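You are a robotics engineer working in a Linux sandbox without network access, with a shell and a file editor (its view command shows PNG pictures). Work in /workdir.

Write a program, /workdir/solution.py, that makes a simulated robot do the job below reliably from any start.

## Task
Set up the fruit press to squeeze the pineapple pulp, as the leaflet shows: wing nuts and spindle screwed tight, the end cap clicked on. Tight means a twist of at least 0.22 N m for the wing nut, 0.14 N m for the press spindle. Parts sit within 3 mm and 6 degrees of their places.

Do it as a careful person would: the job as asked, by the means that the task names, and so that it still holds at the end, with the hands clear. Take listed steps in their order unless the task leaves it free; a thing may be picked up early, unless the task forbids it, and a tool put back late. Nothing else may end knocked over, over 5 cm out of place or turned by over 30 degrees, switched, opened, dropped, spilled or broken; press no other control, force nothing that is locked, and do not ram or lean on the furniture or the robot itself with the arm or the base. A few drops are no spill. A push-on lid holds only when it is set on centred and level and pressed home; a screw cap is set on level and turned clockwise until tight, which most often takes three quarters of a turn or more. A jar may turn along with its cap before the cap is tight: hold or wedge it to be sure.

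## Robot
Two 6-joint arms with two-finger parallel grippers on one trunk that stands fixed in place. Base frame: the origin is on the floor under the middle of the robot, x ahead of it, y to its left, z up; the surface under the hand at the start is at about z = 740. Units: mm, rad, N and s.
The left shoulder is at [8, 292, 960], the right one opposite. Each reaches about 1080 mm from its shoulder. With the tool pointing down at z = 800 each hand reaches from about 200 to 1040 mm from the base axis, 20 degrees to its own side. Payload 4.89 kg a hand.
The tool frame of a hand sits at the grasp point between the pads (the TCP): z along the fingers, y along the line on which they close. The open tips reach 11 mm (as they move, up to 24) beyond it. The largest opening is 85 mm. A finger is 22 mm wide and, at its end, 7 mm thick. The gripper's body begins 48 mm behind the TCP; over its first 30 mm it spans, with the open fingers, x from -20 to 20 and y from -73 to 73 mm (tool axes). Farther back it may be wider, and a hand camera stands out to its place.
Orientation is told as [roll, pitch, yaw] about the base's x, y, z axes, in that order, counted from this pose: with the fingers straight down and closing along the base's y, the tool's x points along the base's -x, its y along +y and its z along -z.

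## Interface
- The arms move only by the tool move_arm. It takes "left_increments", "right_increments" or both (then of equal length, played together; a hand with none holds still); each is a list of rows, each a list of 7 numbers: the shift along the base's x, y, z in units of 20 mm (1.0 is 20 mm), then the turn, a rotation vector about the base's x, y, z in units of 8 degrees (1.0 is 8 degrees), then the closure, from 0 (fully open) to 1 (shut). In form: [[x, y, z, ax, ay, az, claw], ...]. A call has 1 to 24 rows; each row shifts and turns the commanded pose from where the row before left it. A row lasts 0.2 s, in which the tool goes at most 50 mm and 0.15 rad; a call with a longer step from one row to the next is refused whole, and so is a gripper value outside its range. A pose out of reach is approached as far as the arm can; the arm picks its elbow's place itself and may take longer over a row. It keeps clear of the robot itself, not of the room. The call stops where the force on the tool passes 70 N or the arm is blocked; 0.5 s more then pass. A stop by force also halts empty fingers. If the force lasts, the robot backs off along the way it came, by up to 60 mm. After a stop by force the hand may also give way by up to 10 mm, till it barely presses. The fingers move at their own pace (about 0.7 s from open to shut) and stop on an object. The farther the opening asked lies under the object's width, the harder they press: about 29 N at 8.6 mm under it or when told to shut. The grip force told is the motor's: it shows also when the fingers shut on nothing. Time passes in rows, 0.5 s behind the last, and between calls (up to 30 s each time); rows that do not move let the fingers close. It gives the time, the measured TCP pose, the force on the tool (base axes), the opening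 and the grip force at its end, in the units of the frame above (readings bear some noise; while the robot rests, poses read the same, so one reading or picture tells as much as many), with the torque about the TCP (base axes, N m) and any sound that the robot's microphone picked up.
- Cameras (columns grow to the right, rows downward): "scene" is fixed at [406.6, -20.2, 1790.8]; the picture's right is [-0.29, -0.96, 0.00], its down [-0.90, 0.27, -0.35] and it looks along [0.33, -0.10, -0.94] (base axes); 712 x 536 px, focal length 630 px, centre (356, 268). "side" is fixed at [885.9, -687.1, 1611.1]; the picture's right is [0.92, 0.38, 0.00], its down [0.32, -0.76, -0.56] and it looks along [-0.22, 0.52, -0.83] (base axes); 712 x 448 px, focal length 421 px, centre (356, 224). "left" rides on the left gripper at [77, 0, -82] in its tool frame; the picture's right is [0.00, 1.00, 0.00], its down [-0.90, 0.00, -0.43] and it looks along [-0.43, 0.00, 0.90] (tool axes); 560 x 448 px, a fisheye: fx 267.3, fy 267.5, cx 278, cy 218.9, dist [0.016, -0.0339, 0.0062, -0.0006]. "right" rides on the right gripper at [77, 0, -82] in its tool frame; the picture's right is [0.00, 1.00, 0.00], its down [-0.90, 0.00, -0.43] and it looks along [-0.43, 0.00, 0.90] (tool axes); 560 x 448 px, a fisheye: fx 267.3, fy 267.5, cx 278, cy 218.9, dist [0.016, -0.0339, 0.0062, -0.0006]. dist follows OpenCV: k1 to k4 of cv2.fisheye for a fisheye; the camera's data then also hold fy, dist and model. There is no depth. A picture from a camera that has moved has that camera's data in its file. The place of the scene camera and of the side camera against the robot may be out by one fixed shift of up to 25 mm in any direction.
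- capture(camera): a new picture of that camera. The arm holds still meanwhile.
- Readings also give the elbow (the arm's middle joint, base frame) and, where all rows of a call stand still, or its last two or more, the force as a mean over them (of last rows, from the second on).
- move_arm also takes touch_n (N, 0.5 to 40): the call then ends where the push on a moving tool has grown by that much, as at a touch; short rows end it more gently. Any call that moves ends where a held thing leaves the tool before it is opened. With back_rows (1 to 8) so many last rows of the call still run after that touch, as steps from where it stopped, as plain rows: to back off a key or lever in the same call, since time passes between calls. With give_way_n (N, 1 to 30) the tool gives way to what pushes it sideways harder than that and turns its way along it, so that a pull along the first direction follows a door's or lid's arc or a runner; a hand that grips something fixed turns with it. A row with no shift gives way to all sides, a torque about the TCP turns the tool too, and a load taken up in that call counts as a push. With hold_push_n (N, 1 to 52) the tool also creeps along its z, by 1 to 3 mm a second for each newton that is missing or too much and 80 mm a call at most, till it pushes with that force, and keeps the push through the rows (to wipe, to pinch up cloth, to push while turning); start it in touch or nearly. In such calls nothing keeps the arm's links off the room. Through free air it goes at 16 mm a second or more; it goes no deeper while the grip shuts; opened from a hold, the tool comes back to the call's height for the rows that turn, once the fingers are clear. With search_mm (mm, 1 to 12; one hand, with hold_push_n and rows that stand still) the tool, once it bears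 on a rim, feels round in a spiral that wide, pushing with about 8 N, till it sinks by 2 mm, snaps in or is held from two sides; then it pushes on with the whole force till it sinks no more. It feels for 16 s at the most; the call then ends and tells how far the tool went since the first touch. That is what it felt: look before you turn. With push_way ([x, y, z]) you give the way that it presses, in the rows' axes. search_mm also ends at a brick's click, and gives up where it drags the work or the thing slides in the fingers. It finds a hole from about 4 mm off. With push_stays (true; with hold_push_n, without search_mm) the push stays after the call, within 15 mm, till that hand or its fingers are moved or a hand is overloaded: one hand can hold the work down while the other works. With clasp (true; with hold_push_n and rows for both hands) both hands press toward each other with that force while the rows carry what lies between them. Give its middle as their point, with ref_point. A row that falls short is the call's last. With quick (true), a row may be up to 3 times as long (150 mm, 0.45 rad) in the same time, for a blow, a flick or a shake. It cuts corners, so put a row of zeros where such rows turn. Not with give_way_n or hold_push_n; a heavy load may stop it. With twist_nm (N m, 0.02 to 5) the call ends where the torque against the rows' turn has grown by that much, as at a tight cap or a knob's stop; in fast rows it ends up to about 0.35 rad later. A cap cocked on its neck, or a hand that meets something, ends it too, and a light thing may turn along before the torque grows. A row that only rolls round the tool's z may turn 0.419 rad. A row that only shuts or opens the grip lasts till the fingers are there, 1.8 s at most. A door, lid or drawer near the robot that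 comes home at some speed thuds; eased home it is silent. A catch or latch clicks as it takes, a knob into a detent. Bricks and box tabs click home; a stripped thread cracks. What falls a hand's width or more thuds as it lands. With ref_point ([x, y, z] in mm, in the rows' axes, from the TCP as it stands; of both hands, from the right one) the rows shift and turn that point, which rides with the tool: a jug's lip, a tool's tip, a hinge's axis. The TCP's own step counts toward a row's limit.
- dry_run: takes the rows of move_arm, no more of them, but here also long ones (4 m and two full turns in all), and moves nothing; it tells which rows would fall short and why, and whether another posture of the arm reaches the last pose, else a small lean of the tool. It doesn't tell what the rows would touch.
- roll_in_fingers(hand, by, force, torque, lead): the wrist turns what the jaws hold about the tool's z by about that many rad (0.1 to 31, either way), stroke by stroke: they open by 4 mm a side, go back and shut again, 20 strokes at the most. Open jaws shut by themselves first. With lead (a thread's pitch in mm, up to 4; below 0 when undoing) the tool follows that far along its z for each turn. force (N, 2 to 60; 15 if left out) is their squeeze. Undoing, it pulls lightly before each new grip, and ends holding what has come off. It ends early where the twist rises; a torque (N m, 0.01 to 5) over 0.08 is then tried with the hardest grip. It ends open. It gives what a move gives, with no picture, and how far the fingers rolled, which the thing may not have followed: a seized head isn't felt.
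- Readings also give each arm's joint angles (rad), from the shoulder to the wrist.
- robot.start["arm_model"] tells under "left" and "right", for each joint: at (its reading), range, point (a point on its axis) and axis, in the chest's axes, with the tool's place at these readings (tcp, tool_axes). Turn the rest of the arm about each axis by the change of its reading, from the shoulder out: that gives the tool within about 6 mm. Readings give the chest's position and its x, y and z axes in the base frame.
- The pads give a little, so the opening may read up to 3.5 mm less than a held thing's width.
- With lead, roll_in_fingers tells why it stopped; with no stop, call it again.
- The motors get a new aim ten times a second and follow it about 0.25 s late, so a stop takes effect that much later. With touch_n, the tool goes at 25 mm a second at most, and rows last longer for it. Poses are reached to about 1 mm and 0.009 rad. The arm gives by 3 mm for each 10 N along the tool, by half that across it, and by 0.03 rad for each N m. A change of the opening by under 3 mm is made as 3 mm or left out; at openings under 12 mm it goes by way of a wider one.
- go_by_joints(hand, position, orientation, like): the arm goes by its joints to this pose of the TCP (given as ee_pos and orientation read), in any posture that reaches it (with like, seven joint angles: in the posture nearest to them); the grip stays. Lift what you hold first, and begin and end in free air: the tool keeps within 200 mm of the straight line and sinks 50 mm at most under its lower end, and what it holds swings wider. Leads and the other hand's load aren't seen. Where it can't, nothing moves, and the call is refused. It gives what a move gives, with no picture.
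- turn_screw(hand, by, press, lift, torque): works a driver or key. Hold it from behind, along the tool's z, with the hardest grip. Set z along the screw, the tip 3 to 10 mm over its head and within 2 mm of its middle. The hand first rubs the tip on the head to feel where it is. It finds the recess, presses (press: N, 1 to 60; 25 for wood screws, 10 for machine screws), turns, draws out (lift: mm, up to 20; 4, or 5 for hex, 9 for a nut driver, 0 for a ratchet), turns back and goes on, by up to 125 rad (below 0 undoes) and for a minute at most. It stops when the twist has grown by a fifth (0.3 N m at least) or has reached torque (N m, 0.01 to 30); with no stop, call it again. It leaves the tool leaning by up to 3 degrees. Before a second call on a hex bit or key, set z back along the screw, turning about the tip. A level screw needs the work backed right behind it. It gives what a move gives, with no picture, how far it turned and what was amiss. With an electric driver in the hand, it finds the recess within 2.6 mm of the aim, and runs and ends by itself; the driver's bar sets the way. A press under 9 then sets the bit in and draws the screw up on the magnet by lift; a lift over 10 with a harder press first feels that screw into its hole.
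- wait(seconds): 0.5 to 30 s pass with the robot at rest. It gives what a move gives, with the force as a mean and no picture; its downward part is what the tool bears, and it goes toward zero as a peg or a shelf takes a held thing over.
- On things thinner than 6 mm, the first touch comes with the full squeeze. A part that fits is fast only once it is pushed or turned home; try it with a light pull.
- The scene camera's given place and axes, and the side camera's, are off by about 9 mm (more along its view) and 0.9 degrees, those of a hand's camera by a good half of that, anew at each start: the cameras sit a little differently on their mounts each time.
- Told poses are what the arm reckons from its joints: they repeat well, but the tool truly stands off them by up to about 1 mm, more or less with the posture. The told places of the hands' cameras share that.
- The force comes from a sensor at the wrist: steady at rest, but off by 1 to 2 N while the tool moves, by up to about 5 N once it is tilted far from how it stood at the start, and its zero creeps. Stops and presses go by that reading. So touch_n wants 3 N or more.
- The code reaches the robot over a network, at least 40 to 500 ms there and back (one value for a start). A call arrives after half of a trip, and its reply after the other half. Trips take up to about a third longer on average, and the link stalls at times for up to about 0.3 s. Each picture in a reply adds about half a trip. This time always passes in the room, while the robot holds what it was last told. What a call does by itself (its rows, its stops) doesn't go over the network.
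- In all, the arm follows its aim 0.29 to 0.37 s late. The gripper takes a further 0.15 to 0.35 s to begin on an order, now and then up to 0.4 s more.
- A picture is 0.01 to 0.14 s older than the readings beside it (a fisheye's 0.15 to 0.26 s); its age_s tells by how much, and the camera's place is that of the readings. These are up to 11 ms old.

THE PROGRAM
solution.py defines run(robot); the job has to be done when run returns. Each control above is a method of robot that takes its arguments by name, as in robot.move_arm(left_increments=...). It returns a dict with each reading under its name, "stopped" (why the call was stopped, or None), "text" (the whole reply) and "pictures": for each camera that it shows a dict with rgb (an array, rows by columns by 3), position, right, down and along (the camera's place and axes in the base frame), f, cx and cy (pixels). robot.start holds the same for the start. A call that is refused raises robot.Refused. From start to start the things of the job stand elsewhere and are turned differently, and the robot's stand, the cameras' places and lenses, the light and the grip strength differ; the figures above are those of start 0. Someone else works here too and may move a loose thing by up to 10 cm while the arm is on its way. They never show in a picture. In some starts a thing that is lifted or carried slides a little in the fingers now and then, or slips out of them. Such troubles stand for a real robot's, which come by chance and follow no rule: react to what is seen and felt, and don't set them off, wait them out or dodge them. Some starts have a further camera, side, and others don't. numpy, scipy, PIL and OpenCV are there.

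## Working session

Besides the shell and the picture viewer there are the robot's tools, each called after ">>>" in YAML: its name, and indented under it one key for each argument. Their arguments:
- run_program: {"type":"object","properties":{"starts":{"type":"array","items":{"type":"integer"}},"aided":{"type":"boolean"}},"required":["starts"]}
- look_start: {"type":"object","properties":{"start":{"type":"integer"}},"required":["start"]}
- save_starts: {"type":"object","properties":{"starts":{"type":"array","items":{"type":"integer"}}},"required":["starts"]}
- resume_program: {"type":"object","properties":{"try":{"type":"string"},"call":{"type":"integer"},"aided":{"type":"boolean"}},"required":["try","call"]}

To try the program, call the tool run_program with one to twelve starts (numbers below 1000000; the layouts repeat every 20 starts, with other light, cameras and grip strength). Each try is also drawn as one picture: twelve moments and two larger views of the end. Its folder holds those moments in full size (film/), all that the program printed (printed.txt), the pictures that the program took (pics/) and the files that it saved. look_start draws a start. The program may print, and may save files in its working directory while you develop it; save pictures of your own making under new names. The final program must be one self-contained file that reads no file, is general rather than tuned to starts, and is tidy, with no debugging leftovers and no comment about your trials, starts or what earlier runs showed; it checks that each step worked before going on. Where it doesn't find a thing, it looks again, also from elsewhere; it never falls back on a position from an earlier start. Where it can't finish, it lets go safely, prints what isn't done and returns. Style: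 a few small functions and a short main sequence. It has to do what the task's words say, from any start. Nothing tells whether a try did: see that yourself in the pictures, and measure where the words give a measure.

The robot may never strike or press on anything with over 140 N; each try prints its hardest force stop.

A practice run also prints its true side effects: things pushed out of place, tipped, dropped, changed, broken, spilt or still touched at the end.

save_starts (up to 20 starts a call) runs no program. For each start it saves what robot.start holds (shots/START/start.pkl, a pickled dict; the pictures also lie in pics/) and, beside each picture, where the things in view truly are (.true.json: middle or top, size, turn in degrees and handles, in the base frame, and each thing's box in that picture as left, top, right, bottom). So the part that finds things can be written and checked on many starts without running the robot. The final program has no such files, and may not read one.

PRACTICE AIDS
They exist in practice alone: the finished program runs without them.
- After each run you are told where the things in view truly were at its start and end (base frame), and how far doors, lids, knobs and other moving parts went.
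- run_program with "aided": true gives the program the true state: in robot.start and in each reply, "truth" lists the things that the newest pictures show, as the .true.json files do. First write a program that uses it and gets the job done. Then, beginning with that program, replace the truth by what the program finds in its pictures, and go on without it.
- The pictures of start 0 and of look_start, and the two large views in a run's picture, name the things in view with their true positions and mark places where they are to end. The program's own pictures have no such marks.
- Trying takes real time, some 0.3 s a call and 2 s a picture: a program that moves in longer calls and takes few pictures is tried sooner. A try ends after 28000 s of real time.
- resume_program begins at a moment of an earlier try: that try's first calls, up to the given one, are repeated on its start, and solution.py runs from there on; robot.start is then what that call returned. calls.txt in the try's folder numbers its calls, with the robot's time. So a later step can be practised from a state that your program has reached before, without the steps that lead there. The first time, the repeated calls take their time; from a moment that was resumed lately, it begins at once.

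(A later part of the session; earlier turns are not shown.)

```bash
cd /workdir && cat src/g_steps.py dev/x_log.py
```

```text
# ---------------------------------------------------------------- doing a step

def pick(bench, step, thing):
    """Takes hold of the thing and lifts it. Gives the hand and the yaw that the thing is to end with."""
    grip = step.part.grip
    for _ in range(4):
        hand, on_part, yaw = choose_grasp(bench.hands, step, thing.q, bench.seat(step), bench.blocks(thing))
        hand.asked = grip.gap
        goal = hand.unwound(compose(thing.q, on_part))
        bench.travel(hand, hand.raised(goal, goal[2] + 58))
        q = locate([hand.look()], step.part, thing.q, 8, 6, least=0.45)
        if q is not None:
            break
        bench.find_again(hand, thing)
    else:
        raise Trouble(f"the {step.part.name} is not clear to see")
    thing.q, goal = q, hand.unwound(compose(q, on_part))
    hand.go(goal + pose(z=34))
    hand.move(goal, step=5, touch_n=6)
    if hand.pose[2] > goal[2] + 2:
        hand.back_off(40)
        raise Trouble(f"the fingers met something on the way to the {step.part.name}")
    if abs(hand.grip(max(0, grip.width - grip.squeeze)) - grip.width) > min(4, grip.width - 1.2):
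        hand.grip(grip.gap)
        hand.back_off(58)
        raise Trouble(f"the fingers missed the {step.part.name}")
    hand.take(thing, np.r_[compose(inverse(hand.pose), q)[0], inverse(on_part)[1:]])
    hand.move(goal + pose(z=12), goal + pose(z=40), step=12, rest=0)
    return hand, yaw


def measure_hold(hand, view):
    """Sees how the load sits in the fingers, and masks it out of the view."""
    part = hand.load.part
    pads = pose(z=8 - fingertip(part.grip.width))
    edges = moved(part.edges, compose(inverse(pads), hand.hold))
    leeway = (3, 1, 3, 5, 5, 3) if part is PAN else (2, 0, 2, 0, 4, 0)
    q, share = refine([view], edges, compose(view.q, pads), leeway, (8, 4, 2.5, 1.5, 1.5))
    if share > 0.45:
        hand.hold = compose(compose(inverse(view.q), q), compose(inverse(pads), hand.hold))
    at = compose(view.q, hand.hold)
    x, y, a, b, r, top = part.blocks[0]
    rim = ring(1, 0)[:, :3]
    foot = np.sign(rim) * (a, b, 0) + rim * r + (x, y, 0)
    view.hide(carried(at, np.vstack([foot, foot + (0, 0, top)])))
    view.hide(view.outline(moved(part.edges, at)))


def aim(bench, hand, step, yaw):
    """Brings the load over its seat, looking on the way. Gives the hand's pose that seats it."""
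    def goal():
        seat = bench.seat(step)
        free = step.part.period == 0 or step.thread
        turn = yaw if free else seat[5] + step.part.period * round((yaw - seat[5]) / step.part.period)
        return hand.unwound(compose(np.r_[seat[:5], turn], inverse(hand.hold)))

    low = goal()[2] + step.lead + 30
    for z in [bench.headroom(hand), low] if bench.headroom(hand) > low + 40 else [max(low, bench.headroom(hand))]:
        bench.travel(hand, hand.raised(goal(), z))
        hand.check_load()
        view = hand.look()
        measure_hold(hand, view)
        if not bench.remeasure(view, step.support):
            raise Trouble("the frame is not clear to see")
    return goal()


def lower(hand, goal, step):
    """Lets the load down till it sits, or till it meets its thread. Tells whether it got there."""
    hand.go(hand.raised(goal, goal[2] + step.lead + 16), goal + pose(z=step.lead + 9))
    hand.go(goal + pose(z=step.lead + 4))
    hand.move(goal - pose(z=3), step=3, touch_n=4)
    if hand.pose[2] > goal[2] + step.thread + 2.5:
        hand.play([], rest=3, hold_push_n=8, search_mm=3, push_way=[0, 0, -1])
    return hand.pose[2] < goal[2] + step.thread + 2.5


def twist(hand, axis):
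    """Torque on the tool about the upright line through axis."""
    return hand.read("moment")[2] + np.cross(hand.pose[:3] - axis[:3], hand.read("ft_force"))[2] / 1000


def turn_about(hand, axis, angle, sink, **options):
    q, lean = hand.pose, abs(hand.pose[3:5]).max() > 3
    rows = int(np.ceil(abs(angle) / (8 if lean else 20)))
    return hand.play([swung(q, axis, angle * i / rows) - pose(z=sink * i / rows) for i in range(rows + 1)], **options)


def screw(hand, step, goal):
    """Turns the held part down its thread, stroke by stroke, and tightens it."""
    grip = step.part.grip
    angle = stroke(step, abs(goal[3:5]).max() > 5)
    axis, first = compose(hand.pose, hand.hold), hand.pose
    turned = 0.0
    while turned < 360 * (step.thread / step.pitch + 3):
        start, idle = hand.pose, twist(hand, axis)
        push = dict(hold_push_n=4, push_way=[0, 0, -1]) if turned == 0 else {}
        stopped = turn_about(hand, axis, -angle, step.pitch * angle / 360, twist_nm=0.4 * step.torque, **push)
        while stopped and hand.pose[5] > start[5] - angle - 8:
            if twist(hand, axis) - idle > step.torque:
                return
            turn_about(hand, axis, -3, 0, rest=2)
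        end = hand.pose
        turned += start[5] - end[5]
        drift = compose(start, hand.hold)[:2] / 2 + compose(end, hand.hold)[:2] / 2 - axis[:2]
        axis[:2] += drift
        hand.grip(58 if step.part is NUT else grip.gap)
        back = swung(end, compose(end, hand.hold), angle)
        back[:2] += axis[:2] - compose(back, hand.hold)[:2]
        back[2] = max(goal[2], end[2])
        turn_about(hand, axis, angle, 0)
        hand.move(back, rest=0)
        across = step.part is NUT and round(turned / 90) % 2
        hand.grip((42 if across else grip.width) - grip.squeeze)
    raise Trouble(f"the {step.part.name} does not get tight")


def press(hand, goal):
    """Presses the cap on till it clicks."""
    for force in (15, 30, 48):
        hand.play([], rest=10, hold_push_n=force, push_way=[0, 0, -1])
        if "click" in hand.reply["text"]:
            return
    raise Trouble("the cap did not click")


def confirm(bench, hand, step, thing):
    """Looks whether the thing sits where it belongs."""
    view = hand.look()
    bench.remeasure(view, step.support)
    seat = bench.seat(step)
    q = locate([view], step.part, np.r_[seat[:3], 0, 0, thing.q[5]], 8, 8, least=0.4)
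    if q is None:
        raise Trouble(f"the {step.part.name} is not seen in its place")
    thing.q = q
    askew = abs(wrap(q[5] - seat[5], step.part.period)) if step.part in (PAN, BAR) else 0
    if apart(q, seat) > step.play or askew > 4:
        raise Trouble(f"the {step.part.name} is {apart(q, seat):.1f} mm and {askew:.0f} degrees off its place")
    thing.fitted = True


def do_step(bench, step):
    thing = bench.first(step.part, False)
    hand, yaw = pick(bench, step, thing)
    for _ in range(3):
        goal = aim(bench, hand, step, yaw)
        if lower(hand, goal, step):
            break
        hand.back_off(step.lead + 10)
    else:
        raise Trouble(f"the {step.part.name} does not go into its place")
    if step.thread:
        screw(hand, step, goal)
    if step.part is CAP:
        press(hand, goal)
    hand.release(min(85, (42 if step.part is NUT else step.part.grip.width) + 10))
    hand.back_off(55)
    confirm(bench, hand, step, thing)


def run(robot):
    bench, todo = Bench(robot), list(STEPS)
    try:
        bench.survey()
        while todo:
            do_step(bench, todo[0])
            print(f"The {todo.pop(0).part.name} is in place.")
        for hand in bench.hands:
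            bench.park(hand)
    except (Trouble, robot.Refused) as why:
        print(f"Stopped: {why}. Not done: {', '.join(step.part.name for step in todo)}.")


# ================= development logging
import pickle,traceback,builtins,os
_LOG=open('log.txt','w');_ST=dict(n=0,truth=[],t=0,pic=0,bench=None)
def log(*a): builtins.print(*a,file=_LOG,flush=True)
def _f(q,n=1): return '['+' '.join(f'{v:.{n}f}' for v in np.atleast_1d(q))+']'
_TN={'frame':'press frame','glass':'juice glass','pan':'juice pan','sleeve':'perforated sleeve','pulp':'pineapple pulp bundle','piston':'wooden piston','crossbar':'crossbar','washer':'thick washer','wheel':'hand wheel','wing nut':'wing nut','spindle':'press spindle','cap':'end cap','board':'parts board','saucer':'small saucer','block':'spindle block'}
def _true(part,q):
    T=[t for t in _ST['truth'] if t['name']==_TN[part.name]]
    if not T: return ''
    t=min(T,key=lambda t:apart(np.array(t['centre']),q));p=pose(*t['centre'][:2],t['foot_top_z'][0],yaw=t['yaw'])
    p=compose(p,pose(y=33 if part is FRAME else 16 if part is PAN else 0))
    return f" TRUE{_f(p[[0,1,2,5]])} top{t['foot_top_z'][1]} tilt{t['tilt']}"
class _Robot:
    def __init__(s,r): s.r=r;s.start=r.start;s.Refused=r.Refused
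    def capture(s,**k):
        r=s.r.capture(**k);_ST['n']+=1;_ST['truth']=r.get('truth',[]);_ST['pic']=_ST['n'];log(f"#{_ST['n']} capture {k['camera']}");return r
    def move_arm(s,**k):
        r=s.r.move_arm(**k);_ST['n']+=1;n='left' if 'left_increments' in k else 'right';rows=np.array(k[n+'_increments']);_ST['t']=r['t']
        extra=[l.replace('the commanded pose now lies on the row\'s line, as far along as the tool got','') for l in r['text'].split('\n') if not l.startswith(('left','right','chest','t:'))]
        log(f"#{_ST['n']} t{r['t']} {n[0].upper()} {len(rows)}r d{_f(rows[:,:3].sum(0)*20)} a{_f(rows[:,3:6].sum(0)*8)}",*[f'{a}={b if np.ndim(b) else round(b,2)}' for a,b in k.items() if 'incr' not in a and a!='push_way'],f"-> {_f(r[n+'_ee_pos'])}{_f(np.degrees(r[n+'_orientation']))} F{_f(r[n+'_ft_force'])} M{_f(r[n+'_moment'],2)} w{r[n+'_opening']} g{r[n+'_finger_force']}",*extra)
        return r
def _draw(v,E,name,label):
    uv=v.project(v.outline(E));c=np.clip(np.round((uv.min(0)+uv.max(0))/2),50,500);half=float(np.clip(np.ptp(uv,axis=0).max()/2+14,45,230));z=200/half
    rgb=v.picture['rgb'][...,::-1].copy();rgb[v.free==0]=rgb[v.free==0]//4*3+np.uint8([50,0,0])
    M=np.array([[z,0,200-z*c[0]],[0,z,200-z*c[1]]]);im=cv2.warpAffine(rgb,M,(400,400),flags=cv2.INTER_CUBIC)
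    for p in np.clip(uv@M[:,:2].T+M[:,2],-999,999): cv2.circle(im,tuple(int(x) for x in np.round(p*8)),7,(255,0,255),-1,cv2.LINE_AA,3)
    cv2.putText(im,label,(2,14),0,.5,(255,255,0),1,cv2.LINE_AA);cv2.imwrite(name,im)
_refine=refine
def refine(views,edges,q,leeway,*a):
    r=_refine(views,edges,q,leeway,*a);_ST['share']=r[1];_ST.setdefault('shares',[]).append(round(r[1],2));_ST['last']=r;return r
_locate=locate
def locate(views,part,near,spread,*a,**k):
    _ST['shares']=[];q=_locate(views,part,near,spread,*a,**k)
    log(f"   locate {part.name} in {len(views)} spread {spread} shares {_f(_ST['shares'],2)}",'NONE' if q is None else f'{_f(q[[0,1,2,5]])} moved{_f(np.r_[q[:2]-near[:2],wrap(q[5]-near[5])]) if np.max(spread)<200 else ""}',_true(part,near if q is None else q) if len(views)<4 else '')
    if len(views)==1: _draw(views[0],moved(part.edges,near if q is None else q),f"o_{_ST['pic']:03d}_{part.name[:4]}.jpg",f"{_ST['pic']} {part.name} {_ST['shares']}")
    return q
_mh=measure_hold
def measure_hold(hand,view,*a):
    h=hand.hold.copy();free=view.free.copy();part=hand.load.part
    pickle.dump(dict(part=part.name,hold=h,q=view.q,w=float(hand.read('opening')),arm=hand.name,mount=hand.mount,pic={k:v for k,v in view.picture.items() if k!='rgb'},png=cv2.imencode('.png',view.picture['rgb'])[1],truth=_ST['truth'],things=[(t.part.name,t.q,t.fitted) for t in _ST['bench'].things]),open(f"h_{_ST['pic']:03d}.pkl",'wb'))
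    try: return _mh(hand,view,*a)
    finally:
        at=compose(view.q,hand.hold);log(f"   hold {part.name} share {_ST['share']:.2f} {_f(hand.hold)} change {_f(np.r_[hand.hold[:3]-h[:3],wrap(hand.hold[3:]-h[3:])])} at{_f(at)}",_true(part,at))
        free,view.free=view.free,free;_draw(view,moved(part.edges,at),f"o_{_ST['pic']:03d}_held.jpg",f"{_ST['pic']} held {_ST['share']:.2f}");view.free=free
_cg=choose_grasp
def choose_grasp(*a):
    r=_cg(*a);log(f"== {a[1].part.name}: {r[0].name} grasp{_f(r[1])} yaw {r[2]:.0f}");return r
_lower=lower
def lower(hand,goal,step):
    log(f"   lower {step.part.name} goal{_f(goal)} seat{_f(_ST['bench'].seat(step))}");r=_lower(hand,goal,step);log(f"   lowered {step.part.name} {r} off{_f(hand.pose-goal)}");return r
_cal=calibrate
def calibrate(hand,*a):
    r=_cal(hand,*a);log(f'   mount {hand.name} {_f(hand.mount,2)} frame{_f(r)}');return r
_binit=Bench.__init__
def _init(s,r): _binit(s,r);_ST['bench']=s
Bench.__init__=_init
def print(*a):
    log('PRINT',*a)
    if 'is in place' not in a[0]: builtins.print(f"t{_ST['t']} #{_ST['n']}",*a)
_run=run
def run(robot):
    try: _run(_Robot(robot))
    except Exception: log(traceback.format_exc());builtins.print(traceback.format_exc()[-600:])
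```

>>> run_program:
  starts: [0,1,5,9,16]
  aided: true

```text
start 0: the program ran to its end; ended at 417 s after 183 calls; force stops 0; side effects: press nut0 is still touched; picture: runs/012_start0/film.png
truly, at the start (base frame, mm): press frame middle [684.0, -99.0, 858.0], turned -84.0 degrees; juice glass middle [500.0, -140.0, 765.0], turned -139.0 degrees; juice pan middle [939.0, 59.0, 753.0], turned 106.0 degrees; perforated sleeve middle [922.0, 236.0, 775.0], turned -169.0 degrees; pineapple pulp bundle middle [653.0, 175.0, 763.0], turned -93.0 degrees; wooden piston middle [670.0, 306.0, 763.0], turned 176.0 degrees; crossbar middle [656.0, -380.0, 752.0], turned -99.0 degrees; thick washer middle [533.0, -286.0, 758.0], turned -84.0 degrees; thick washer middle [538.0, -335.0, 758.0], turned -84.0 degrees; hand wheel middle [805.0, -484.0, 748.0], turned 174.0 degrees; wing nut middle [543.0, -390.0, 758.0], turned 6.0 degrees; wing nut middle [548.0, -440.0, 758.0], turned 6.0 degrees; press spindle middle [775.0, -323.0, 801.0], turned -113.0 degrees; end cap middle [553.0, -487.0, 757.0], turned -84.0 degrees; parts board middle [543.0, -385.0, 748.0], turned -84.0 degrees; small saucer middle [653.0, 175.0, 748.0], turned -93.0 degrees
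truly, at the end (base frame, mm): press frame middle [684.0, -99.0, 858.0], turned -84.0 degrees; juice glass middle [614.0, -105.0, 771.0], turned -148.0 degrees; juice pan middle [702.0, -96.0, 823.0], turned -85.0 degrees; perforated sleeve middle [717.0, -96.0, 849.0], turned -176.0 degrees; pineapple pulp bundle middle [710.0, -95.0, 832.0], turned -104.0 degrees; wooden piston middle [716.0, -97.0, 873.0], turned 150.0 degrees; crossbar middle [718.0, -94.0, 952.0], turned 96.0 degrees; thick washer middle [707.0, -6.0, 960.0], turned -46.0 degrees; thick washer middle [726.0, -186.0, 960.0], turned -63.0 degrees; hand wheel middle [805.0, -484.0, 748.0], turned 174.0 degrees; wing nut middle [708.0, -6.0, 1024.0], turned 111.0 degrees; wing nut middle [545.0, -444.0, 758.0], turned 6.0 degrees; press spindle middle [775.0, -323.0, 801.0], turned -113.0 degrees; end cap middle [550.0, -491.0, 757.0], turned -84.0 degrees; small saucer middle [653.0, 175.0, 748.0], turned -93.0 degrees; cracker tray middle [615.0, 665.0, 761.0], turned -90.0 degrees
t417.2 #183 Stopped: the frame is not clear to see. Not done: wing nut, wing nut, spindle, wheel, cap.

start 1: the program ran to its end; ended at 161 s after 56 calls; force stops 0; side effects: none; picture: runs/012_start1/film.png
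truly, at the start (base frame, mm): press frame middle [661.0, 0.0, 858.0], turned -89.0 degrees; juice glass middle [505.0, 167.0, 765.0], turned 93.0 degrees; juice pan middle [812.0, 241.0, 753.0], turned -64.0 degrees; perforated sleeve middle [755.0, 413.0, 775.0], turned -10.0 degrees; pineapple pulp bundle middle [531.0, 283.0, 763.0], turned -96.0 degrees; wooden piston middle [594.0, 404.0, 763.0], turned -96.0 degrees; crossbar middle [486.0, -367.0, 752.0], turned 85.0 degrees; thick washer middle [563.0, -221.0, 758.0], turned -85.0 degrees; thick washer middle [568.0, -270.0, 758.0], turned -85.0 degrees; hand wheel middle [729.0, -401.0, 748.0], turned -121.0 degrees; wing nut middle [573.0, -325.0, 758.0], turned 5.0 degrees; wing nut middle [578.0, -375.0, 758.0], turned 5.0 degrees; press spindle middle [719.0, -194.0, 801.0], turned -115.0 degrees; end cap middle [582.0, -422.0, 757.0], turned -85.0 degrees; parts board middle [573.0, -320.0, 748.0], turned -85.0 degrees; small saucer middle [531.0, 283.0, 748.0], turned -96.0 degrees
truly, at the end (base frame, mm): press frame middle [661.0, 0.0, 858.0], turned -89.0 degrees; juice glass middle [596.0, -1.0, 774.0], turned 54.0 degrees; juice pan middle [812.0, 241.0, 753.0], turned -64.0 degrees; perforated sleeve middle [755.0, 413.0, 775.0], turned -10.0 degrees; pineapple pulp bundle middle [531.0, 283.0, 763.0], turned -96.0 degrees; wooden piston middle [594.0, 404.0, 763.0], turned -96.0 degrees; crossbar middle [486.0, -367.0, 752.0], turned 85.0 degrees; thick washer middle [563.0, -221.0, 758.0], turned -85.0 degrees; thick washer middle [568.0, -270.0, 758.0], turned -85.0 degrees; hand wheel middle [729.0, -401.0, 748.0], turned -121.0 degrees; wing nut middle [573.0, -325.0, 758.0],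 turned 5.0 degrees; wing nut middle [578.0, -375.0, 758.0], turned 5.0 degrees; press spindle middle [719.0, -194.0, 801.0], turned -115.0 degrees; end cap middle [582.0, -422.0, 757.0], turned -85.0 degrees; spindle block middle [719.0, -194.0, 762.0], turned -115.0 degrees; small saucer middle [531.0, 283.0, 748.0], turned -96.0 degrees
t160.4 #56 Stopped: the glass is 3.1 mm and 0 degrees off its place. Not done: glass, pan, pulp, sleeve, piston, crossbar, washer, washer, wing nut, wing nut, spindle, wheel, cap.

start 5: the program ran to its end; ended at 145 s after 57 calls; force stops 0; side effects: press pan is still touched; picture: runs/012_start5/film.png
truly, at the start (base frame, mm): press frame middle [721.0, -99.0, 858.0], turned -94.0 degrees; juice glass middle [680.0, 103.0, 765.0], turned 58.0 degrees; juice pan middle [823.0, 129.0, 753.0], turned -94.0 degrees; perforated sleeve middle [779.0, 277.0, 775.0], turned 111.0 degrees; pineapple pulp bundle middle [622.0, 217.0, 763.0], turned -84.0 degrees; wooden piston middle [568.0, 83.0, 763.0], turned 62.0 degrees; crossbar middle [709.0, -362.0, 752.0], turned -75.0 degrees; thick washer middle [576.0, -293.0, 758.0], turned -92.0 degrees; thick washer middle [574.0, -343.0, 758.0], turned -92.0 degrees; hand wheel middle [839.0, -429.0, 748.0], turned 97.0 degrees; wing nut middle [572.0, -398.0, 758.0], turned -2.0 degrees; wing nut middle [570.0, -448.0, 758.0], turned -2.0 degrees; press spindle middle [841.0, -285.0, 801.0], turned -71.0 degrees; end cap middle [568.0, -495.0, 757.0], turned -92.0 degrees; small saucer middle [622.0, 217.0, 748.0], turned -84.0 degrees; parts board middle [572.0, -393.0, 748.0], turned -92.0 degrees
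truly, at the end (base frame, mm): press frame middle [721.0, -99.0, 858.0], turned -94.0 degrees; juice glass middle [651.0, -95.0, 771.0], turned 23.0 degrees; juice pan middle [738.0, -100.0, 862.0], turned -94.0 degrees; perforated sleeve middle [779.0, 277.0, 775.0], turned 111.0 degrees; pineapple pulp bundle middle [622.0, 217.0, 763.0], turned -84.0 degrees; wooden piston middle [568.0, 83.0, 763.0], turned 62.0 degrees; crossbar middle [709.0, -362.0, 752.0], turned -75.0 degrees; thick washer middle [576.0, -293.0, 758.0], turned -92.0 degrees; thick washer middle [574.0, -343.0, 758.0], turned -92.0 degrees; hand wheel middle [839.0, -429.0, 748.0], turned 97.0 degrees; wing nut middle [572.0, -398.0, 758.0], turned -2.0 degrees; wing nut middle [570.0, -448.0, 758.0], turned -2.0 degrees; press spindle middle [841.0, -285.0, 801.0], turned -71.0 degrees; end cap middle [568.0, -495.0, 757.0], turned -92.0 degrees; spindle block middle [841.0, -285.0, 762.0], turned -71.0 degrees; parts board middle [572.0, -393.0, 748.0], turned -92.0 degrees
t144.4 #57 Stopped: the frame is not clear to see. Not done: pan, pulp, sleeve, piston, crossbar, washer, washer, wing nut, wing nut, spindle, wheel, cap.

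start 9: the program ran to its end; ended at 108 s after 41 calls; force stops 0; side effects: press cup is still touched; picture: runs/012_start9/film.png
truly, at the start (base frame, mm): press frame middle [812.0, -89.0, 858.0], turned -107.0 degrees; juice glass middle [589.0, 104.0, 765.0], turned 60.0 degrees; juice pan middle [893.0, 158.0, 753.0], turned -87.0 degrees; perforated sleeve middle [878.0, 291.0, 775.0], turned 84.0 degrees; pineapple pulp bundle middle [631.0, 214.0, 763.0], turned -92.0 degrees; wooden piston middle [732.0, 333.0, 763.0], turned -109.0 degrees; crossbar middle [778.0, -362.0, 752.0], turned -77.0 degrees; thick washer middle [638.0, -295.0, 758.0], turned -96.0 degrees; thick washer middle [633.0, -345.0, 758.0], turned -96.0 degrees; hand wheel middle [903.0, -533.0, 748.0], turned 53.0 degrees; wing nut middle [627.0, -400.0, 758.0], turned -6.0 degrees; wing nut middle [622.0, -450.0, 758.0], turned -6.0 degrees; press spindle middle [890.0, -284.0, 801.0], turned -96.0 degrees; end cap middle [617.0, -496.0, 757.0], turned -96.0 degrees; parts board middle [628.0, -395.0, 748.0], turned -96.0 degrees; small saucer middle [631.0, 214.0, 748.0], turned -92.0 degrees
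truly, at the end (base frame, mm): press frame middle [812.0, -89.0, 858.0], turned -107.0 degrees; juice glass middle [743.0, -68.0, 806.0], turned 58.0 degrees; juice pan middle [893.0, 158.0, 753.0], turned -87.0 degrees; perforated sleeve middle [878.0, 291.0, 775.0], turned 84.0 degrees; pineapple pulp bundle middle [631.0, 214.0, 763.0], turned -92.0 degrees; wooden piston middle [732.0, 333.0, 763.0], turned -109.0 degrees; crossbar middle [778.0, -362.0, 752.0], turned -77.0 degrees; thick washer middle [638.0, -295.0, 758.0], turned -96.0 degrees; thick washer middle [633.0, -345.0, 758.0], turned -96.0 degrees; hand wheel middle [903.0, -533.0, 748.0], turned 53.0 degrees; wing nut middle [627.0, -400.0, 758.0], turned -6.0 degrees; wing nut middle [622.0, -450.0, 758.0], turned -6.0 degrees; press spindle middle [890.0, -284.0, 801.0], turned -96.0 degrees; end cap middle [617.0, -496.0, 757.0], turned -96.0 degrees; spindle block middle [890.0, -284.0, 762.0], turned -96.0 degrees; small saucer middle [631.0, 214.0, 748.0], turned -92.0 degrees
t107.5 #41 Stopped: the frame is not clear to see. Not done: glass, pan, pulp, sleeve, piston, crossbar, washer, washer, wing nut, wing nut, spindle, wheel, cap.

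start 16: the program ran to its end; ended at 119 s after 47 calls; force stops 0; side effects: none; picture: runs/012_start16/film.png
truly, at the start (base frame, mm): press frame middle [796.0, 40.0, 858.0], turned -85.0 degrees; juice glass middle [608.0, 140.0, 765.0], turned 171.0 degrees; juice pan middle [841.0, 253.0, 753.0], turned 88.0 degrees; perforated sleeve middle [918.0, 396.0, 775.0], turned 6.0 degrees; pineapple pulp bundle middle [661.0, 285.0, 763.0], turned -91.0 degrees; wooden piston middle [643.0, 410.0, 763.0], turned -33.0 degrees; crossbar middle [747.0, -257.0, 752.0], turned -100.0 degrees; thick washer middle [603.0, -169.0, 758.0], turned -87.0 degrees; thick washer middle [605.0, -219.0, 758.0], turned -87.0 degrees; hand wheel middle [862.0, -395.0, 748.0], turned -82.0 degrees; wing nut middle [608.0, -274.0, 758.0], turned 3.0 degrees; wing nut middle [611.0, -324.0, 758.0], turned 3.0 degrees; press spindle middle [878.0, -248.0, 801.0], turned -99.0 degrees; end cap middle [614.0, -371.0, 757.0], turned -87.0 degrees; small saucer middle [661.0, 285.0, 748.0], turned -91.0 degrees; parts board middle [608.0, -269.0, 748.0], turned -87.0 degrees
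truly, at the end (base frame, mm): press frame middle [796.0, 40.0, 858.0], turned -85.0 degrees; juice glass middle [726.0, 35.0, 771.0], turned -169.0 degrees; juice pan middle [841.0, 253.0, 753.0], turned 88.0 degrees; perforated sleeve middle [918.0, 396.0, 775.0], turned 6.0 degrees; pineapple pulp bundle middle [661.0, 285.0, 763.0], turned -91.0 degrees; wooden piston middle [643.0, 410.0, 763.0], turned -33.0 degrees; crossbar middle [747.0, -257.0, 752.0], turned -100.0 degrees; thick washer middle [603.0, -169.0, 758.0], turned -87.0 degrees; thick washer middle [605.0, -219.0, 758.0], turned -87.0 degrees; hand wheel middle [862.0, -395.0, 748.0], turned -82.0 degrees; wing nut middle [608.0, -274.0, 758.0], turned 3.0 degrees; wing nut middle [611.0, -324.0, 758.0], turned 3.0 degrees; press spindle middle [878.0, -248.0, 801.0], turned -99.0 degrees; end cap middle [614.0, -371.0, 757.0], turned -87.0 degrees; small saucer middle [661.0, 285.0, 748.0], turned -91.0 degrees; spindle block middle [878.0, -248.0, 762.0], turned -99.0 degrees
t119.2 #47 Stopped: the glass is 2.8 mm and 0 degrees off its place. Not done: glass, pan, pulp, sleeve, piston, crossbar, washer, washer, wing nut, wing nut, spindle, wheel, cap.
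```

```bash
cd /workdir && cut -c1-260 runs/012_start0/log.txt | head -150
```

```text
#1 t1.8 R 5r d[-79.2 -33.9 -10.1] a[0.0 0.0 -0.0] -> [429.5 -479.5 1080.1][0.0 0.0 0.0] F[0.5 0.2 0.3] M[-0.01 0.06 -0.01] w85.1 g0.0
#2 t4.7 L 11r d[-15.4 326.1 -41.4] a[0.0 0.0 -0.0] -> [539.9 400.1 1040.4][0.0 0.0 0.0] F[-0.2 -0.5 0.0] M[0.08 -0.05 0.01] w85.1 g0.1
#3 capture left
#4 t7.4 L 9r d[250.1 -0.1 -0.4] a[0.0 0.0 -0.0] -> [789.1 399.3 1038.9][0.0 0.1 0.0] F[-0.5 -0.6 -0.5] M[0.09 -0.06 0.00] w85.1 g0.1
#5 capture left
#6 t10.4 L 10r d[0.9 -279.3 1.1] a[0.0 -0.1 0.0] -> [790.9 120.2 1039.8][0.0 0.0 0.0] F[-0.2 0.5 0.0] M[-0.09 -0.02 0.00] w85.1 g0.0
#7 capture left
#8 t13.1 L 9r d[-250.9 -0.2 0.2] a[0.0 0.0 0.0] -> [540.0 120.4 1040.5][0.0 0.0 0.0] F[0.2 0.1 -0.2] M[-0.01 0.03 0.00] w85.1 g0.1
#9 capture left
#10 t19.1 L 21r d[150.6 -229.2 -0.5] a[0.0 0.0 -149.1] -> [689.8 -109.0 1040.5][-0.3 0.0 -149.2] F[-0.2 0.1 0.0] M[-0.04 -0.02 -0.01] w85.1 g0.1
#11 capture left
#12 t23.6 L 18r d[40.5 3.6 -0.5] a[0.0 -0.2 120.1] -> [730.3 -106.4 1040.4][0.3 0.0 -29.1] F[-0.3 0.1 0.3] M[-0.02 -0.05 0.00] w85.1 g0.1
#13 capture left
#14 t28.2 L 18r d[-18.7 35.4 -0.4] a[-0.2 -0.1 120.0] -> [711.1 -71.6 1040.7][0.0 -0.1 91.1] F[-0.1 0.0 0.0] M[-0.01 -0.02 0.00] w85.1 g0.0
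#15 capture left
   mount left [1.99 6.05 -1.06 -0.25 0.13 0.51] frame[716.7 -95.1 740.0 0.0 0.0 275.9]
   locate frame in 3 spread 3 shares [0.82] [716.7 -95.0 740.0 -84.1] moved[-0.0 0.1 -0.0]  TRUE[716.8 -95.6 740.0 -84.0] top976.0 tilt0
#16 t33.6 L 18r d[-281.1 551.6 39.3] a[-0.1 0.1 -91.1] -> [429.3 480.6 1080.4][0.1 0.0 0.0] F[-0.2 -0.2 -0.5] M[0.02 -0.04 0.00] w85.1 g0.2
#17 t35.6 R 6r d[110.5 79.5 -40.1] a[0.0 0.0 0.0] -> [540.3 -400.2 1039.4][0.0 0.0 0.0] F[-0.3 -0.1 0.4] M[0.01 -0.05 0.02] w85.1 g0.0
#18 capture right
#19 t38.3 R 9r d[249.7 0.2 0.6] a[0.0 0.0 0.0] -> [790.2 -400.1 1040.3][0.0 0.0 0.0] F[-0.2 0.0 0.3] M[0.00 -0.04 0.01] w85.1 g0.1
#20 capture right
#21 t41.2 R 10r d[-0.2 280.1 -0.3] a[0.0 0.0 0.0] -> [789.8 -120.0 1040.5][0.0 0.0 0.0] F[-0.4 -0.3 0.2] M[0.03 -0.06 0.01] w85.1 g0.0
#22 capture right
#23 t43.9 R 9r d[-249.8 0.0 -0.5] a[0.0 0.0 0.0] -> [539.9 -120.0 1039.5][0.0 0.0 0.0] F[-0.2 0.3 0.1] M[-0.03 -0.03 0.01] w85.1 g0.1
#24 capture right
#25 t48.9 R 16r d[166.0 -0.2 0.5] a[0.0 0.0 -104.2] -> [707.0 -120.2 1039.6][-0.1 -0.1 -103.9] F[-0.1 0.0 0.7] M[-0.01 -0.04 0.00] w85.1 g0.0
#26 capture right
#27 t53.3 R 17r d[29.1 31.0 0.4] a[0.1 0.0 119.7] -> [735.8 -88.7 1040.0][0.0 0.3 15.7] F[-0.4 0.1 0.4] M[-0.01 -0.09 0.01] w85.1 g0.1
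#28 capture right
#29 t57.8 R 18r d[-41.7 10.1 0.0] a[0.2 -0.1 120.1] -> [693.7 -78.7 1039.8][0.2 -0.2 135.6] F[0.1 -0.1 0.4] M[0.03 0.00 -0.01] w85.1 g0.0
#30 capture right
   mount right [0.71 4.29 1.82 -0.04 0.35 0.17] frame[717.9 -94.2 740.0 0.0 0.0 276.0]
   locate frame in 3 spread 3 shares [0.82] [717.9 -94.3 740.0 -84.0] moved[0.0 -0.1 -0.0]  TRUE[716.8 -95.6 740.0 -84.0] top976.0 tilt0
   locate glass in 14 spread (350, 620) shares [0.77 0.33 0.36 0.31] [501.0 -138.6 740.0 0.0] moved 
   locate pan in 14 spread (350, 620) shares [0.80 0.28 0.28 0.30] [923.8 55.4 740.0 105.7] moved 
   locate saucer in 14 spread (350, 620) shares [0.66 0.40 0.30 0.33] [652.6 175.1 740.0 0.0] moved 
   locate sleeve in 14 spread (350, 620) shares [0.80 0.33 0.27 0.28] [922.5 236.1 740.0 0.0] moved 
   locate piston in 14 spread (350, 620) shares [0.87 0.39 0.33 0.36] [670.3 306.3 740.0 0.0] moved 
   locate crossbar in 14 spread (350, 620) shares [0.84 0.38 0.28 0.32] [656.9 -378.8 740.0 81.5] moved 
   locate board in 14 spread (350, 620) shares [0.77 0.32 0.24 0.37] [544.0 -384.1 740.0 -84.1] moved 
   locate block in 14 spread (350, 620) shares [0.69 0.24 0.25 0.32] [776.2 -321.6 740.0 -22.3] moved 
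   locate wheel in 14 spread (350, 620) shares [0.74 0.40 0.48 0.30] [806.1 -482.7 740.0 0.0] moved 
== glass: right grasp[0.0 0.0 44.6 0.0 -0.0 15.0] yaw -9
#31 t93.5 R 24r d[-192.7 -59.9 -197.2] a[-0.2 -0.1 -120.6] -> [501.4 -138.3 842.1][0.1 0.1 15.2] F[0.2 0.6 -0.2] M[-0.06 0.01 0.03] w78.0 g0.0
#32 t94.7 R 2r d[0.0 0.0 0.0] a[0.0 0.0 0.0] -> [501.4 -138.3 842.3][0.1 0.0 15.2] F[-0.1 0.3 0.4] M[-0.04 -0.03 0.02] w78.0 g0.0
#33 capture right
   locate glass in 1 spread 8 shares [0.86] [501.3 -138.5 740.0 0.0] moved[0.2 0.1 0.0]  TRUE[500.0 -140.0 740.0 -139.0] top790.0 tilt0
#34 t96.0 R 2r d[-0.1 -0.2 -23.7] a[-0.1 -0.0 -0.2] -> [501.2 -138.4 818.4][0.1 0.0 14.7] F[0.3 0.4 0.4] M[-0.05 0.03 0.03] w78.0 g0.1
#35 t98.4 R 8r d[0.1 -0.1 -33.8] a[-0.1 -0.0 0.3] touch_n=6 -> [501.7 -138.5 784.7][-0.3 0.3 15.2] F[-0.1 -0.1 0.4] M[0.02 -0.01 0.03] w78.0 g0.1
#36 t99.9 R 1r d[0.0 0.0 0.0] a[0.0 0.0 0.0] -> [501.6 -138.5 784.9][-0.3 0.2 15.2] F[-0.4 0.4 0.9] M[-0.04 -0.04 0.02] w52.0 g26.8
#37 t101.5 R 4r d[-0.3 0.0 39.7] a[0.3 -0.1 -0.2] -> [501.4 -138.5 824.5][0.1 0.0 15.2] F[-0.2 0.1 -0.8] M[-0.01 -0.03 0.01] w52.0 g25.7
#38 t104.8 R 13r d[113.3 33.5 215.5] a[-0.1 -0.0 -9.2] -> [615.1 -104.6 1039.8][0.1 0.0 6.0] F[-0.2 -0.1 -0.4] M[0.00 -0.04 0.01] w52.0 g25.4
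#39 capture right
   hold glass share 0.40 [-0.2 0.0 -44.6 -0.0 -0.0 -15.0] change [0.0 0.0 0.0 0.0 0.0 0.0] at[614.9 -104.5 995.2 0.1 0.0 -9.0]  TRUE[614.0 -105.0 994.0 -148.0] top1045.0 tilt0
   locate frame in 1 spread 8 shares [0.95] [718.2 -94.4 740.0 -84.2] moved[0.3 -0.2 -0.2]  TRUE[716.8 -95.6 740.0 -84.0] top976.0 tilt0
#40 t107.7 R 8r d[-0.2 -0.3 -215.2] a[-0.1 -0.0 -0.1] -> [615.0 -104.9 823.6][-0.2 -0.3 5.6] F[-0.6 -0.1 -0.4] M[0.01 -0.09 0.02] w52.0 g25.5
#41 capture right
   hold glass share 0.42 [-0.2 0.0 -44.6 -0.0 -0.0 -15.0] change [0.0 0.0 0.0 0.0 0.0 0.0] at[615.1 -105.0 779.0 -0.1 -0.3 -9.4]  TRUE[614.0 -105.0 779.0 -148.0] top830.0 tilt1
   locate frame in 1 spread 8 shares [0.52] [718.2 -94.1 740.0 -83.9] moved[-0.0 0.4 0.3]  TRUE[716.8 -95.6 740.0 -84.0] top976.0 tilt0
   lower glass goal[615.0 -105.1 790.6 0.0 -0.0 6.0] seat[614.8 -105.2 746.0 0.0 -0.0 -83.9]
#42 t109.4 R 3r d[-0.0 -0.2 -20.0] a[0.1 0.3 0.4] -> [615.1 -105.0 804.6][0.0 0.2 6.0] F[0.3 0.1 -0.1] M[-0.02 0.04 0.02] w52.0 g26.1
#43 t110.5 R 2r d[-0.1 -0.1 -6.0] a[0.0 -0.2 -0.1] -> [615.0 -105.0 798.5][0.0 0.2 6.0] F[-0.4 0.1 -0.6] M[-0.01 -0.06 0.03] w52.0 g25.9
#44 t112.1 R 5r d[-0.0 -0.1 -10.9] a[0.0 -0.2 -0.1] touch_n=4 -> [615.2 -104.9 791.0][-0.2 -0.3 6.1] F[0.5 0.2 0.6] M[0.00 -0.03 0.03] w52.0 g26.1 stopped in row 5 (right hand): the force on the tool changed by as much as was asked; 
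   lowered glass True off[0.2 0.2 0.4 -0.2 -0.3 0.1]
#45 t113.5 R 1r d[0.0 0.0 0.0] a[0.0 0.0 0.0] -> [615.1 -105.0 791.0][-0.2 -0.3 6.1] F[0.1 0.2 1.0] M[-0.02 0.01 0.03] w63.9 g0.0
#46 t115.4 R 6r d[0.0 0.0 55.0] a[0.0 0.0 0.0] -> [615.0 -105.0 846.3][-0.2 -0.3 6.1] F[0.2 -0.1 -0.1] M[0.01 0.01 0.00] w63.9 g0.1
#47 capture right
   locate frame in 1 spread 8 shares [0.55] [718.1 -94.2 740.0 -84.1] moved[-0.1 -0.1 -0.2]  TRUE[716.8 -95.6 740.0 -84.0] top976.0 tilt0
   locate glass in 1 spread 8 shares [0.90] [614.7 -104.0 746.0 -8.9] moved[0.0 1.0 0.0]  TRUE[614.0 -105.0 746.0 -148.0] top796.0 tilt0
PRINT The glass is in place.
== pan: left grasp[0.0 63.5 34.9 0.0 -0.0 180.0] yaw -84
#48 t120.7 R 21r d[-185.0 -375.0 233.7] a[0.2 0.3 -6.1] -> [430.1 -480.0 1080.0][0.1 0.1 0.0] F[-0.2 0.6 0.4] M[-0.09 -0.03 0.01] w63.9 g0.1
#49 t126.3 L 24r d[433.4 -442.4 -247.5] a[-0.1 0.1 -74.3] -> [862.9 38.8 832.5][-0.2 0.0 -74.2] F[0.3 0.0 0.2] M[-0.01 0.03 0.00] w15.2 g0.1
#50 t127.2 L 1r d[0.0 0.0 0.0] a[0.0 0.0 0.0] -> [863.0 38.8 832.8][-0.2 0.0 -74.2] F[0.3 -0.3 0.1] M[0.03 0.05 -0.01] w15.2 g0.1
#51 capture left
   locate pan in 1 spread 8 shares [0.96] [923.3 55.3 740.0 105.7] moved[-0.6 -0.0 0.1]  TRUE[923.6 54.6 740.0 106.0] top766.0 tilt0
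#52 t128.6 L 2r d[-0.9 -0.7 -23.9] a[0.0 -0.2 -0.1] -> [862.0 38.1 809.2][-0.2 0.0 -74.2] F[0.0 -0.1 0.5] M[0.01 0.00 0.01] w15.2 g0.2
#53 t130.9 L 8r d[0.1 0.0 -34.3] a[0.0 -0.2 -0.1] touch_n=6 -> [862.1 38.0 774.6][0.2 -0.2 -74.7] F[0.2 -0.4 0.6] M[0.05 0.02 0.02] w15.2 g0.1
#54 t132.3 L 1r d[0.0 0.0 0.0] a[0.0 0.0 0.0] -> [862.0 38.0 774.8][0.3 0.2 -74.7] F[0.4 -0.3 0.4] M[0.04 0.01 0.01] w1.6 g22.9
#55 t134.1 L 5r d[0.1 0.1 40.1] a[-0.3 0.2 0.5] -> [862.2 38.3 814.3][-0.2 -0.2 -74.2] F[0.1 -0.3 -2.5] M[0.01 0.13 0.00] w1.6 g23.5
#56 t139.6 L 24r d[-85.8 -74.3 225.7] a[0.2 0.1 123.7] -> [776.3 -35.8 1040.1][0.2 0.1 49.4] F[0.5 -0.3 -1.9] M[-0.04 -0.04 0.00] w1.6 g22.8
#57 t142.1 L 8r d[-19.7 -33.8 0.0] a[-0.0 0.1 46.4] -> [757.2 -69.3 1040.6][0.2 0.2 95.8] F[0.4 0.0 -1.6] M[0.01 -0.07 -0.01] w1.6 g22.8
#58 capture left
   hold pan share 0.82 [1.9 62.1 -35.1 1.1 0.4 -180.0] change [2.4 -1.4 -0.2 1.1 0.4 0.0] at[695.2 -73.8 1005.6 0.9 0.2 -84.2]  TRUE[694.9 -74.3 1004.0 -84.0] top1032.0 tilt1
   locate frame in 1 spread 8 shares [0.82] [717.3 -94.9 740.0 -84.3] moved[-0.8 -0.7 -0.3]  TRUE[716.8 -95.6 740.0 -84.0] top976.0 tilt0
#59 t144.9 L 9r d[22.7 -21.1 -157.7] a[-0.3 0.9 -0.2] -> [779.5 -89.8 882.6][1.2 0.2 95.8] F[0.2 -0.4 -1.3] M[0.06 -0.12 0.01] w1.6 g22.9
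#60 capture left
   hold pan share 0.88 [1.9 62.2 -35.3 1.2 0.2 -180.0] change [-0.0 0.2 -0.2 0.1 -0.2 -0.0] at[716.7 -94.4 848.6 -0.0 0.1 -84.2]  TRUE[716.9 -95.3 848.0 -84.0] top874.0 tilt0
   locate frame in 1 spread 8 shares [0.53] [717.1 -94.7 740.0 -84.6] moved[-0.2 0.2 -0.2]  TRUE[716.8 -95.6 740.0 -84.0] top976.0 tilt0
   lower pan goal[780.0 -90.5 844.0 1.2 0.2 95.4] seat[717.1 -94.7 810.0 0.0 -0.0 -84.6]
#61 t146.7 L 3r d[0.5 -0.7 -21.6] a[-0.1 -0.0 -0.4] -> [780.4 -91.0 861.2][0.9 0.2 95.3] F[0.1 -0.2 -1.4] M[0.05 -0.14 0.01] w1.6 g22.9
#62 t147.8 L 2r d[-0.4 0.5 -5.2] a[-0.0 0.3 0.2] -> [779.4 -90.5 856.1][1.4 0.5 95.8] F[0.7 -0.1 -1.5] M[0.01 -0.03 0.02] w1.6 g23.3
#63 t149.8 L 7r d[0.6 0.0 -15.1] a[0.2 -0.2 -0.4] touch_n=4 -> [780.4 -90.6 844.8][1.0 0.0 95.3] F[0.1 -0.3 -1.6] M[0.06 -0.13 0.02] w1.6 g23.5 stopped in row 7 (left hand): the force on the tool changed by as much as was asked; 
   lowered pan True off[0.4 -0.1 0.8 -0.2 -0.2 -0.2]
#64 t151.6 L 1r d[0.0 0.0 0.0] a[0.0 0.0 0.0] -> [780.5 -90.6 845.1][1.0 0.0 95.3] F[0.2 -0.1 0.3] M[0.01 0.03 0.00] w12.9 g0.0
#65 t153.6 L 6r d[0.0 0.0 55.0] a[0.0 0.0 0.0] -> [780.7 -90.7 899.9][1.0 0.0 95.3] F[0.0 -0.2 -0.4] M[0.03 -0.02 -0.01] w12.9 g0.2
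#66 capture left
   locate frame in 1 spread 8 shares [0.45] [717.0 -95.0 740.0 -84.3] moved[-0.2 -0.3 0.2]  TRUE[716.8 -95.6 740.0 -84.0] top976.0 tilt0
   locate pan in 1 spread 8 shares [0.87] [717.7 -94.4 810.0 -84.6] moved[0.7 0.6 0.1]  TRUE[717.9 -95.6 810.0 -85.0] top836.0 tilt0
PRINT The pan is in place.
== pulp: left grasp[0.0 0.0 28.8 0.0 -0.0 -15.0] yaw -10
#67 t159.6 L 24r d[-128.1 265.8 -16.1] a[-0.6 -0.5 -110.3] -> [652.2 175.4 883.7][-0.2 0.2 -14.9] F[0.2 -0.3 0.5] M[0.05 0.02 0.01] w76.4 g0.1
#68 t161.2 L 4r d[0.0 0.0 -52.1] a[0.0 0.0 0.0] -> [652.5 175.1 831.9][-0.2 0.1 -14.9] F[0.0 -0.1 0.3] M[0.01 -0.03 0.01] w76.4 g0.1
#69 capture left
   locate pulp in 1 spread 8 shares [0.92] [652.4 175.7 745.0 0.0] moved[-0.3 0.7 0.0]  TRUE[653.0 175.0 745.0 -93.0] top781.0 tilt0
#70 t162.5 L 2r d[-0.1 0.6 -24.1] a[0.1 -0.2 -0.1] -> [651.3 175.4 807.8][0.3 0.1 -14.9] F[0.1 -0.1 0.5] M[0.02 0.02 0.01] w76.4 g0.0
#71 t164.9 L 8r d[1.1 0.3 -34.0] a[-0.3 -0.0 -0.1] touch_n=6 -> [653.5 175.5 773.5][-0.1 -0.2 -15.2] F[0.3 -0.2 0.8] M[0.02 0.04 0.01] w76.4 g0.0
#72 t166.2 L 1r d[0.0 0.0 0.0] a[0.0 0.0 0.0] -> [653.5 175.6 773.5][0.0 -0.2 -15.2] F[0.3 -0.1 0.5] M[0.07 0.03 0.02] w57.5 g7.8
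#73 t167.9 L 5r d[-1.1 0.1 40.3] a[0.0 0.2 0.2] -> [652.3 175.9 814.2][-0.1 0.1 -14.8] F[0.3 -0.5 -1.3] M[0.06 0.03 0.00] w57.5 g8.1
#74 t172.1 L 17r d[66.5 -270.9 225.8] a[0.1 -0.1 -9.9] -> [718.4 -95.2 1039.1][0.2 -0.2 -24.8] F[0.4 -0.1 -0.8] M[0.00 0.05 0.00] w57.5 g8.0
#75 capture left
   hold pulp share 0.51 [0.5 0.0 -30.6 -1.2 -4.5 15.0] change [1.7 0.0 -1.9 -1.2 -4.5 0.0] at[719.0 -95.3 1008.5 -1.0 -4.7 -9.7]  TRUE[718.0 -94.0 1010.0 -103.0] top1046.0 tilt0
   locate frame in 1 spread 8 shares [0.71] [716.5 -94.8 740.0 -84.1] moved[-0.4 0.2 0.2]  TRUE[716.8 -95.6 740.0 -84.0] top976.0 tilt0
#76 t174.6 L 7r d[0.8 -0.1 -163.3] a[1.8 4.5 0.1] -> [719.6 -95.2 875.4][-0.4 4.5 -24.8] F[-0.2 -0.2 -0.4] M[0.02 -0.03 0.02] w57.5 g7.9
#77 capture left
   hold pulp share 0.60 [-1.2 0.0 -28.5 -0.0 -0.1 15.0] change [-1.7 0.0 2.1 1.2 4.4 -0.0] at[716.4 -93.9 847.0 0.7 4.3 -9.8]  TRUE[718.0 -94.0 845.0 -103.0] top886.0 tilt5
   locate frame in 1 spread 8 shares [0.63] [716.5 -95.2 740.0 -84.1] moved[-0.1 -0.5 -0.0]  TRUE[716.8 -95.6 740.0 -84.0] top976.0 tilt0
   lower pulp goal[718.8 -95.2 841.5 -0.0 0.1 -24.6] seat[717.6 -94.6 813.0 0.0 -0.0 -84.6]
#78 t176.3 L 3r d[-0.8 0.0 -20.9] a[-1.5 -4.2 0.1] -> [719.0 -95.4 854.9][0.2 0.2 -24.8] F[0.6 -0.1 -0.5] M[0.01 0.07 0.00] w57.5 g8.5
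#79 t177.4 L 2r d[-0.2 0.2 -5.4] a[-0.2 0.0 0.2] -> [718.0 -94.8 849.5][0.2 0.2 -24.3] F[0.2 -0.1 -0.2] M[0.00 0.00 0.01] w57.5 g7.5
#80 t179.1 L 5r d[0.8 -0.4 -11.0] a[-0.2 -0.1 -0.4] touch_n=4 -> [719.4 -95.1 842.2][-0.3 0.2 -24.8] F[0.0 -0.7 0.6] M[0.07 -0.03 0.02] w57.5 g7.5 stopped in row 5 (left hand): the force on the tool changed by as much as was asked; 
   lowered pulp True off[0.6 0.1 0.7 -0.3 0.1 -0.2]
#81 t180.5 L 1r d[0.0 0.0 0.0] a[0.0 0.0 0.0] -> [719.4 -95.1 842.2][-0.3 0.1 -24.8] F[0.3 -0.6 0.1] M[0.08 0.02 0.01] w68.1 g0.0
#82 t182.4 L 6r d[0.0 0.0 55.0] a[0.0 0.0 0.0] -> [719.2 -95.1 897.3][-0.3 0.1 -24.8] F[0.4 0.0 -0.5] M[-0.01 0.04 0.00] w68.1 g0.1
#83 capture left
   locate frame in 1 spread 8 shares [0.61] [716.4 -95.1 740.0 -84.1] moved[-0.1 0.1 -0.0]  TRUE[716.8 -95.6 740.0 -84.0] top976.0 tilt0
   locate pulp in 1 spread 8 shares [0.81] [718.7 -94.0 813.0 -9.8] moved[1.1 0.4 0.0]  TRUE[719.0 -95.0 814.0 -103.0] top850.0 tilt0
PRINT The pulp is in place.
== sleeve: left grasp[0.0 0.0 59.1 0.0 -0.0 0.0] yaw -25
#84 t188.3 L 24r d[203.3 331.2 -40.2] a[0.3 -0.1 24.8] -> [922.5 236.5 857.2][-0.1 0.2 -0.1] F[0.2 -0.5 0.5] M[0.06 0.00 0.02] w84.9 g0.0
#85 capture left
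   locate sleeve in 1 spread 8 shares [0.85] [922.1 236.3 740.0 0.0] moved[-0.4 0.2 0.0]  TRUE[922.0 236.0 740.0 -169.0] top810.0 tilt0
#86 t189.7 L 2r d[-0.4 -0.2 -24.1] a[0.1 -0.2 0.1] -> [922.0 236.3 832.3][0.3 -0.2 -0.1] F[0.1 0.1 0.4] M[-0.03 0.01 0.01] w84.9 g0.1
#87 t192.0 L 8r d[0.1 0.0 -33.2] a[-0.3 0.2 0.1] touch_n=6 -> [922.1 236.3 800.1][-0.2 -0.1 0.4] F[0.2 -0.5 0.8] M[0.05 0.02 0.02] w84.9 g0.1
#88 t193.4 L 1r d[0.0 0.0 0.0] a[0.0 0.0 0.0] -> [922.1 236.4 800.3][-0.3 -0.1 0.4] F[0.2 -0.7 0.7] M[0.07 0.03 0.01] w78.4 g28.5
#89 t195.0 L 4r d[0.0 -0.1 38.8] a[0.3 0.1 -0.4] -> [921.7 236.3 838.5][0.3 0.2 0.0] F[0.0 0.0 -1.3] M[-0.01 -0.01 -0.01] w78.4 g28.5
#90 t199.9 L 20r d[-204.0 -330.8 212.6] a[-0.3 -0.1 -24.6] -> [718.8 -94.7 1051.3][-0.2 0.0 -24.7] F[0.2 0.1 -1.3] M[-0.02 0.02 0.02] w78.4 g29.2
#91 capture left
   hold sleeve share 0.61 [1.5 -0.0 -61.7 -0.0 -1.0 -0.0] change [1.6 -0.0 -2.6 0.0 -1.0 0.0] at[720.1 -95.5 989.6 -0.2 -1.0 -24.7]  TRUE[719.0 -95.0 991.0 166.0] top1061.0 tilt0
   locate frame in 1 spread 8 shares [0.65] [716.7 -93.7 740.0 -84.3] moved[0.3 1.4 -0.1]  TRUE[716.8 -95.6 740.0 -84.0] top976.0 tilt0
#92 t202.0 L 5r d[-1.6 1.3 -111.2] a[0.6 0.8 0.0] -> [717.1 -93.2 940.1][0.0 0.8 -24.6] F[0.2 -0.1 -0.8] M[0.00 0.01 0.00] w78.4 g28.8
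#93 capture left
   hold sleeve share 0.60 [2.2 0.0 -61.8 0.0 -1.5 -0.0] change [0.7 0.0 -0.1 0.0 -0.6 0.0] at[718.3 -93.8 878.3 0.0 -0.7 -24.6]  TRUE[717.0 -93.0 879.0 166.0] top951.0 tilt1
   locate frame in 1 spread 8 shares [0.66] [716.2 -94.9 740.0 -84.1] moved[-0.5 -1.2 0.2]  TRUE[716.8 -95.6 740.0 -84.0] top976.0 tilt0
   lower sleeve goal[716.7 -94.3 874.8 -0.0 1.5 -24.6] seat[717.2 -94.6 813.0 0.0 -0.0 -84.7]
#94 t203.6 L 3r d[-0.4 -1.1 -18.3] a[0.3 0.7 -0.0] -> [717.0 -94.1 921.5][-0.2 1.7 -24.6] F[-0.2 0.2 -0.5] M[-0.05 -0.03 0.01] w78.4 g28.4
#95 t204.8 L 2r d[-0.3 -0.2 -4.7] a[0.1 -0.2 -0.0] -> [716.9 -94.2 917.1][0.4 1.3 -24.6] F[0.1 -0.2 -0.6] M[0.01 0.00 0.01] w78.4 g28.7
#96 t209.0 L 17r d[-0.2 -0.1 -45.3] a[-0.3 0.3 -0.1] touch_n=4 -> [716.7 -94.6 875.1][-0.2 1.6 -24.6] F[-0.1 -0.3 1.0] M[-0.02 -0.11 0.01] w78.4 g29.0 stopped in row 17 (left hand): the force on the tool changed by as much as was asked; 
   lowered sleeve True off[-0.0 -0.3 0.3 -0.2 0.1 0.1]
```

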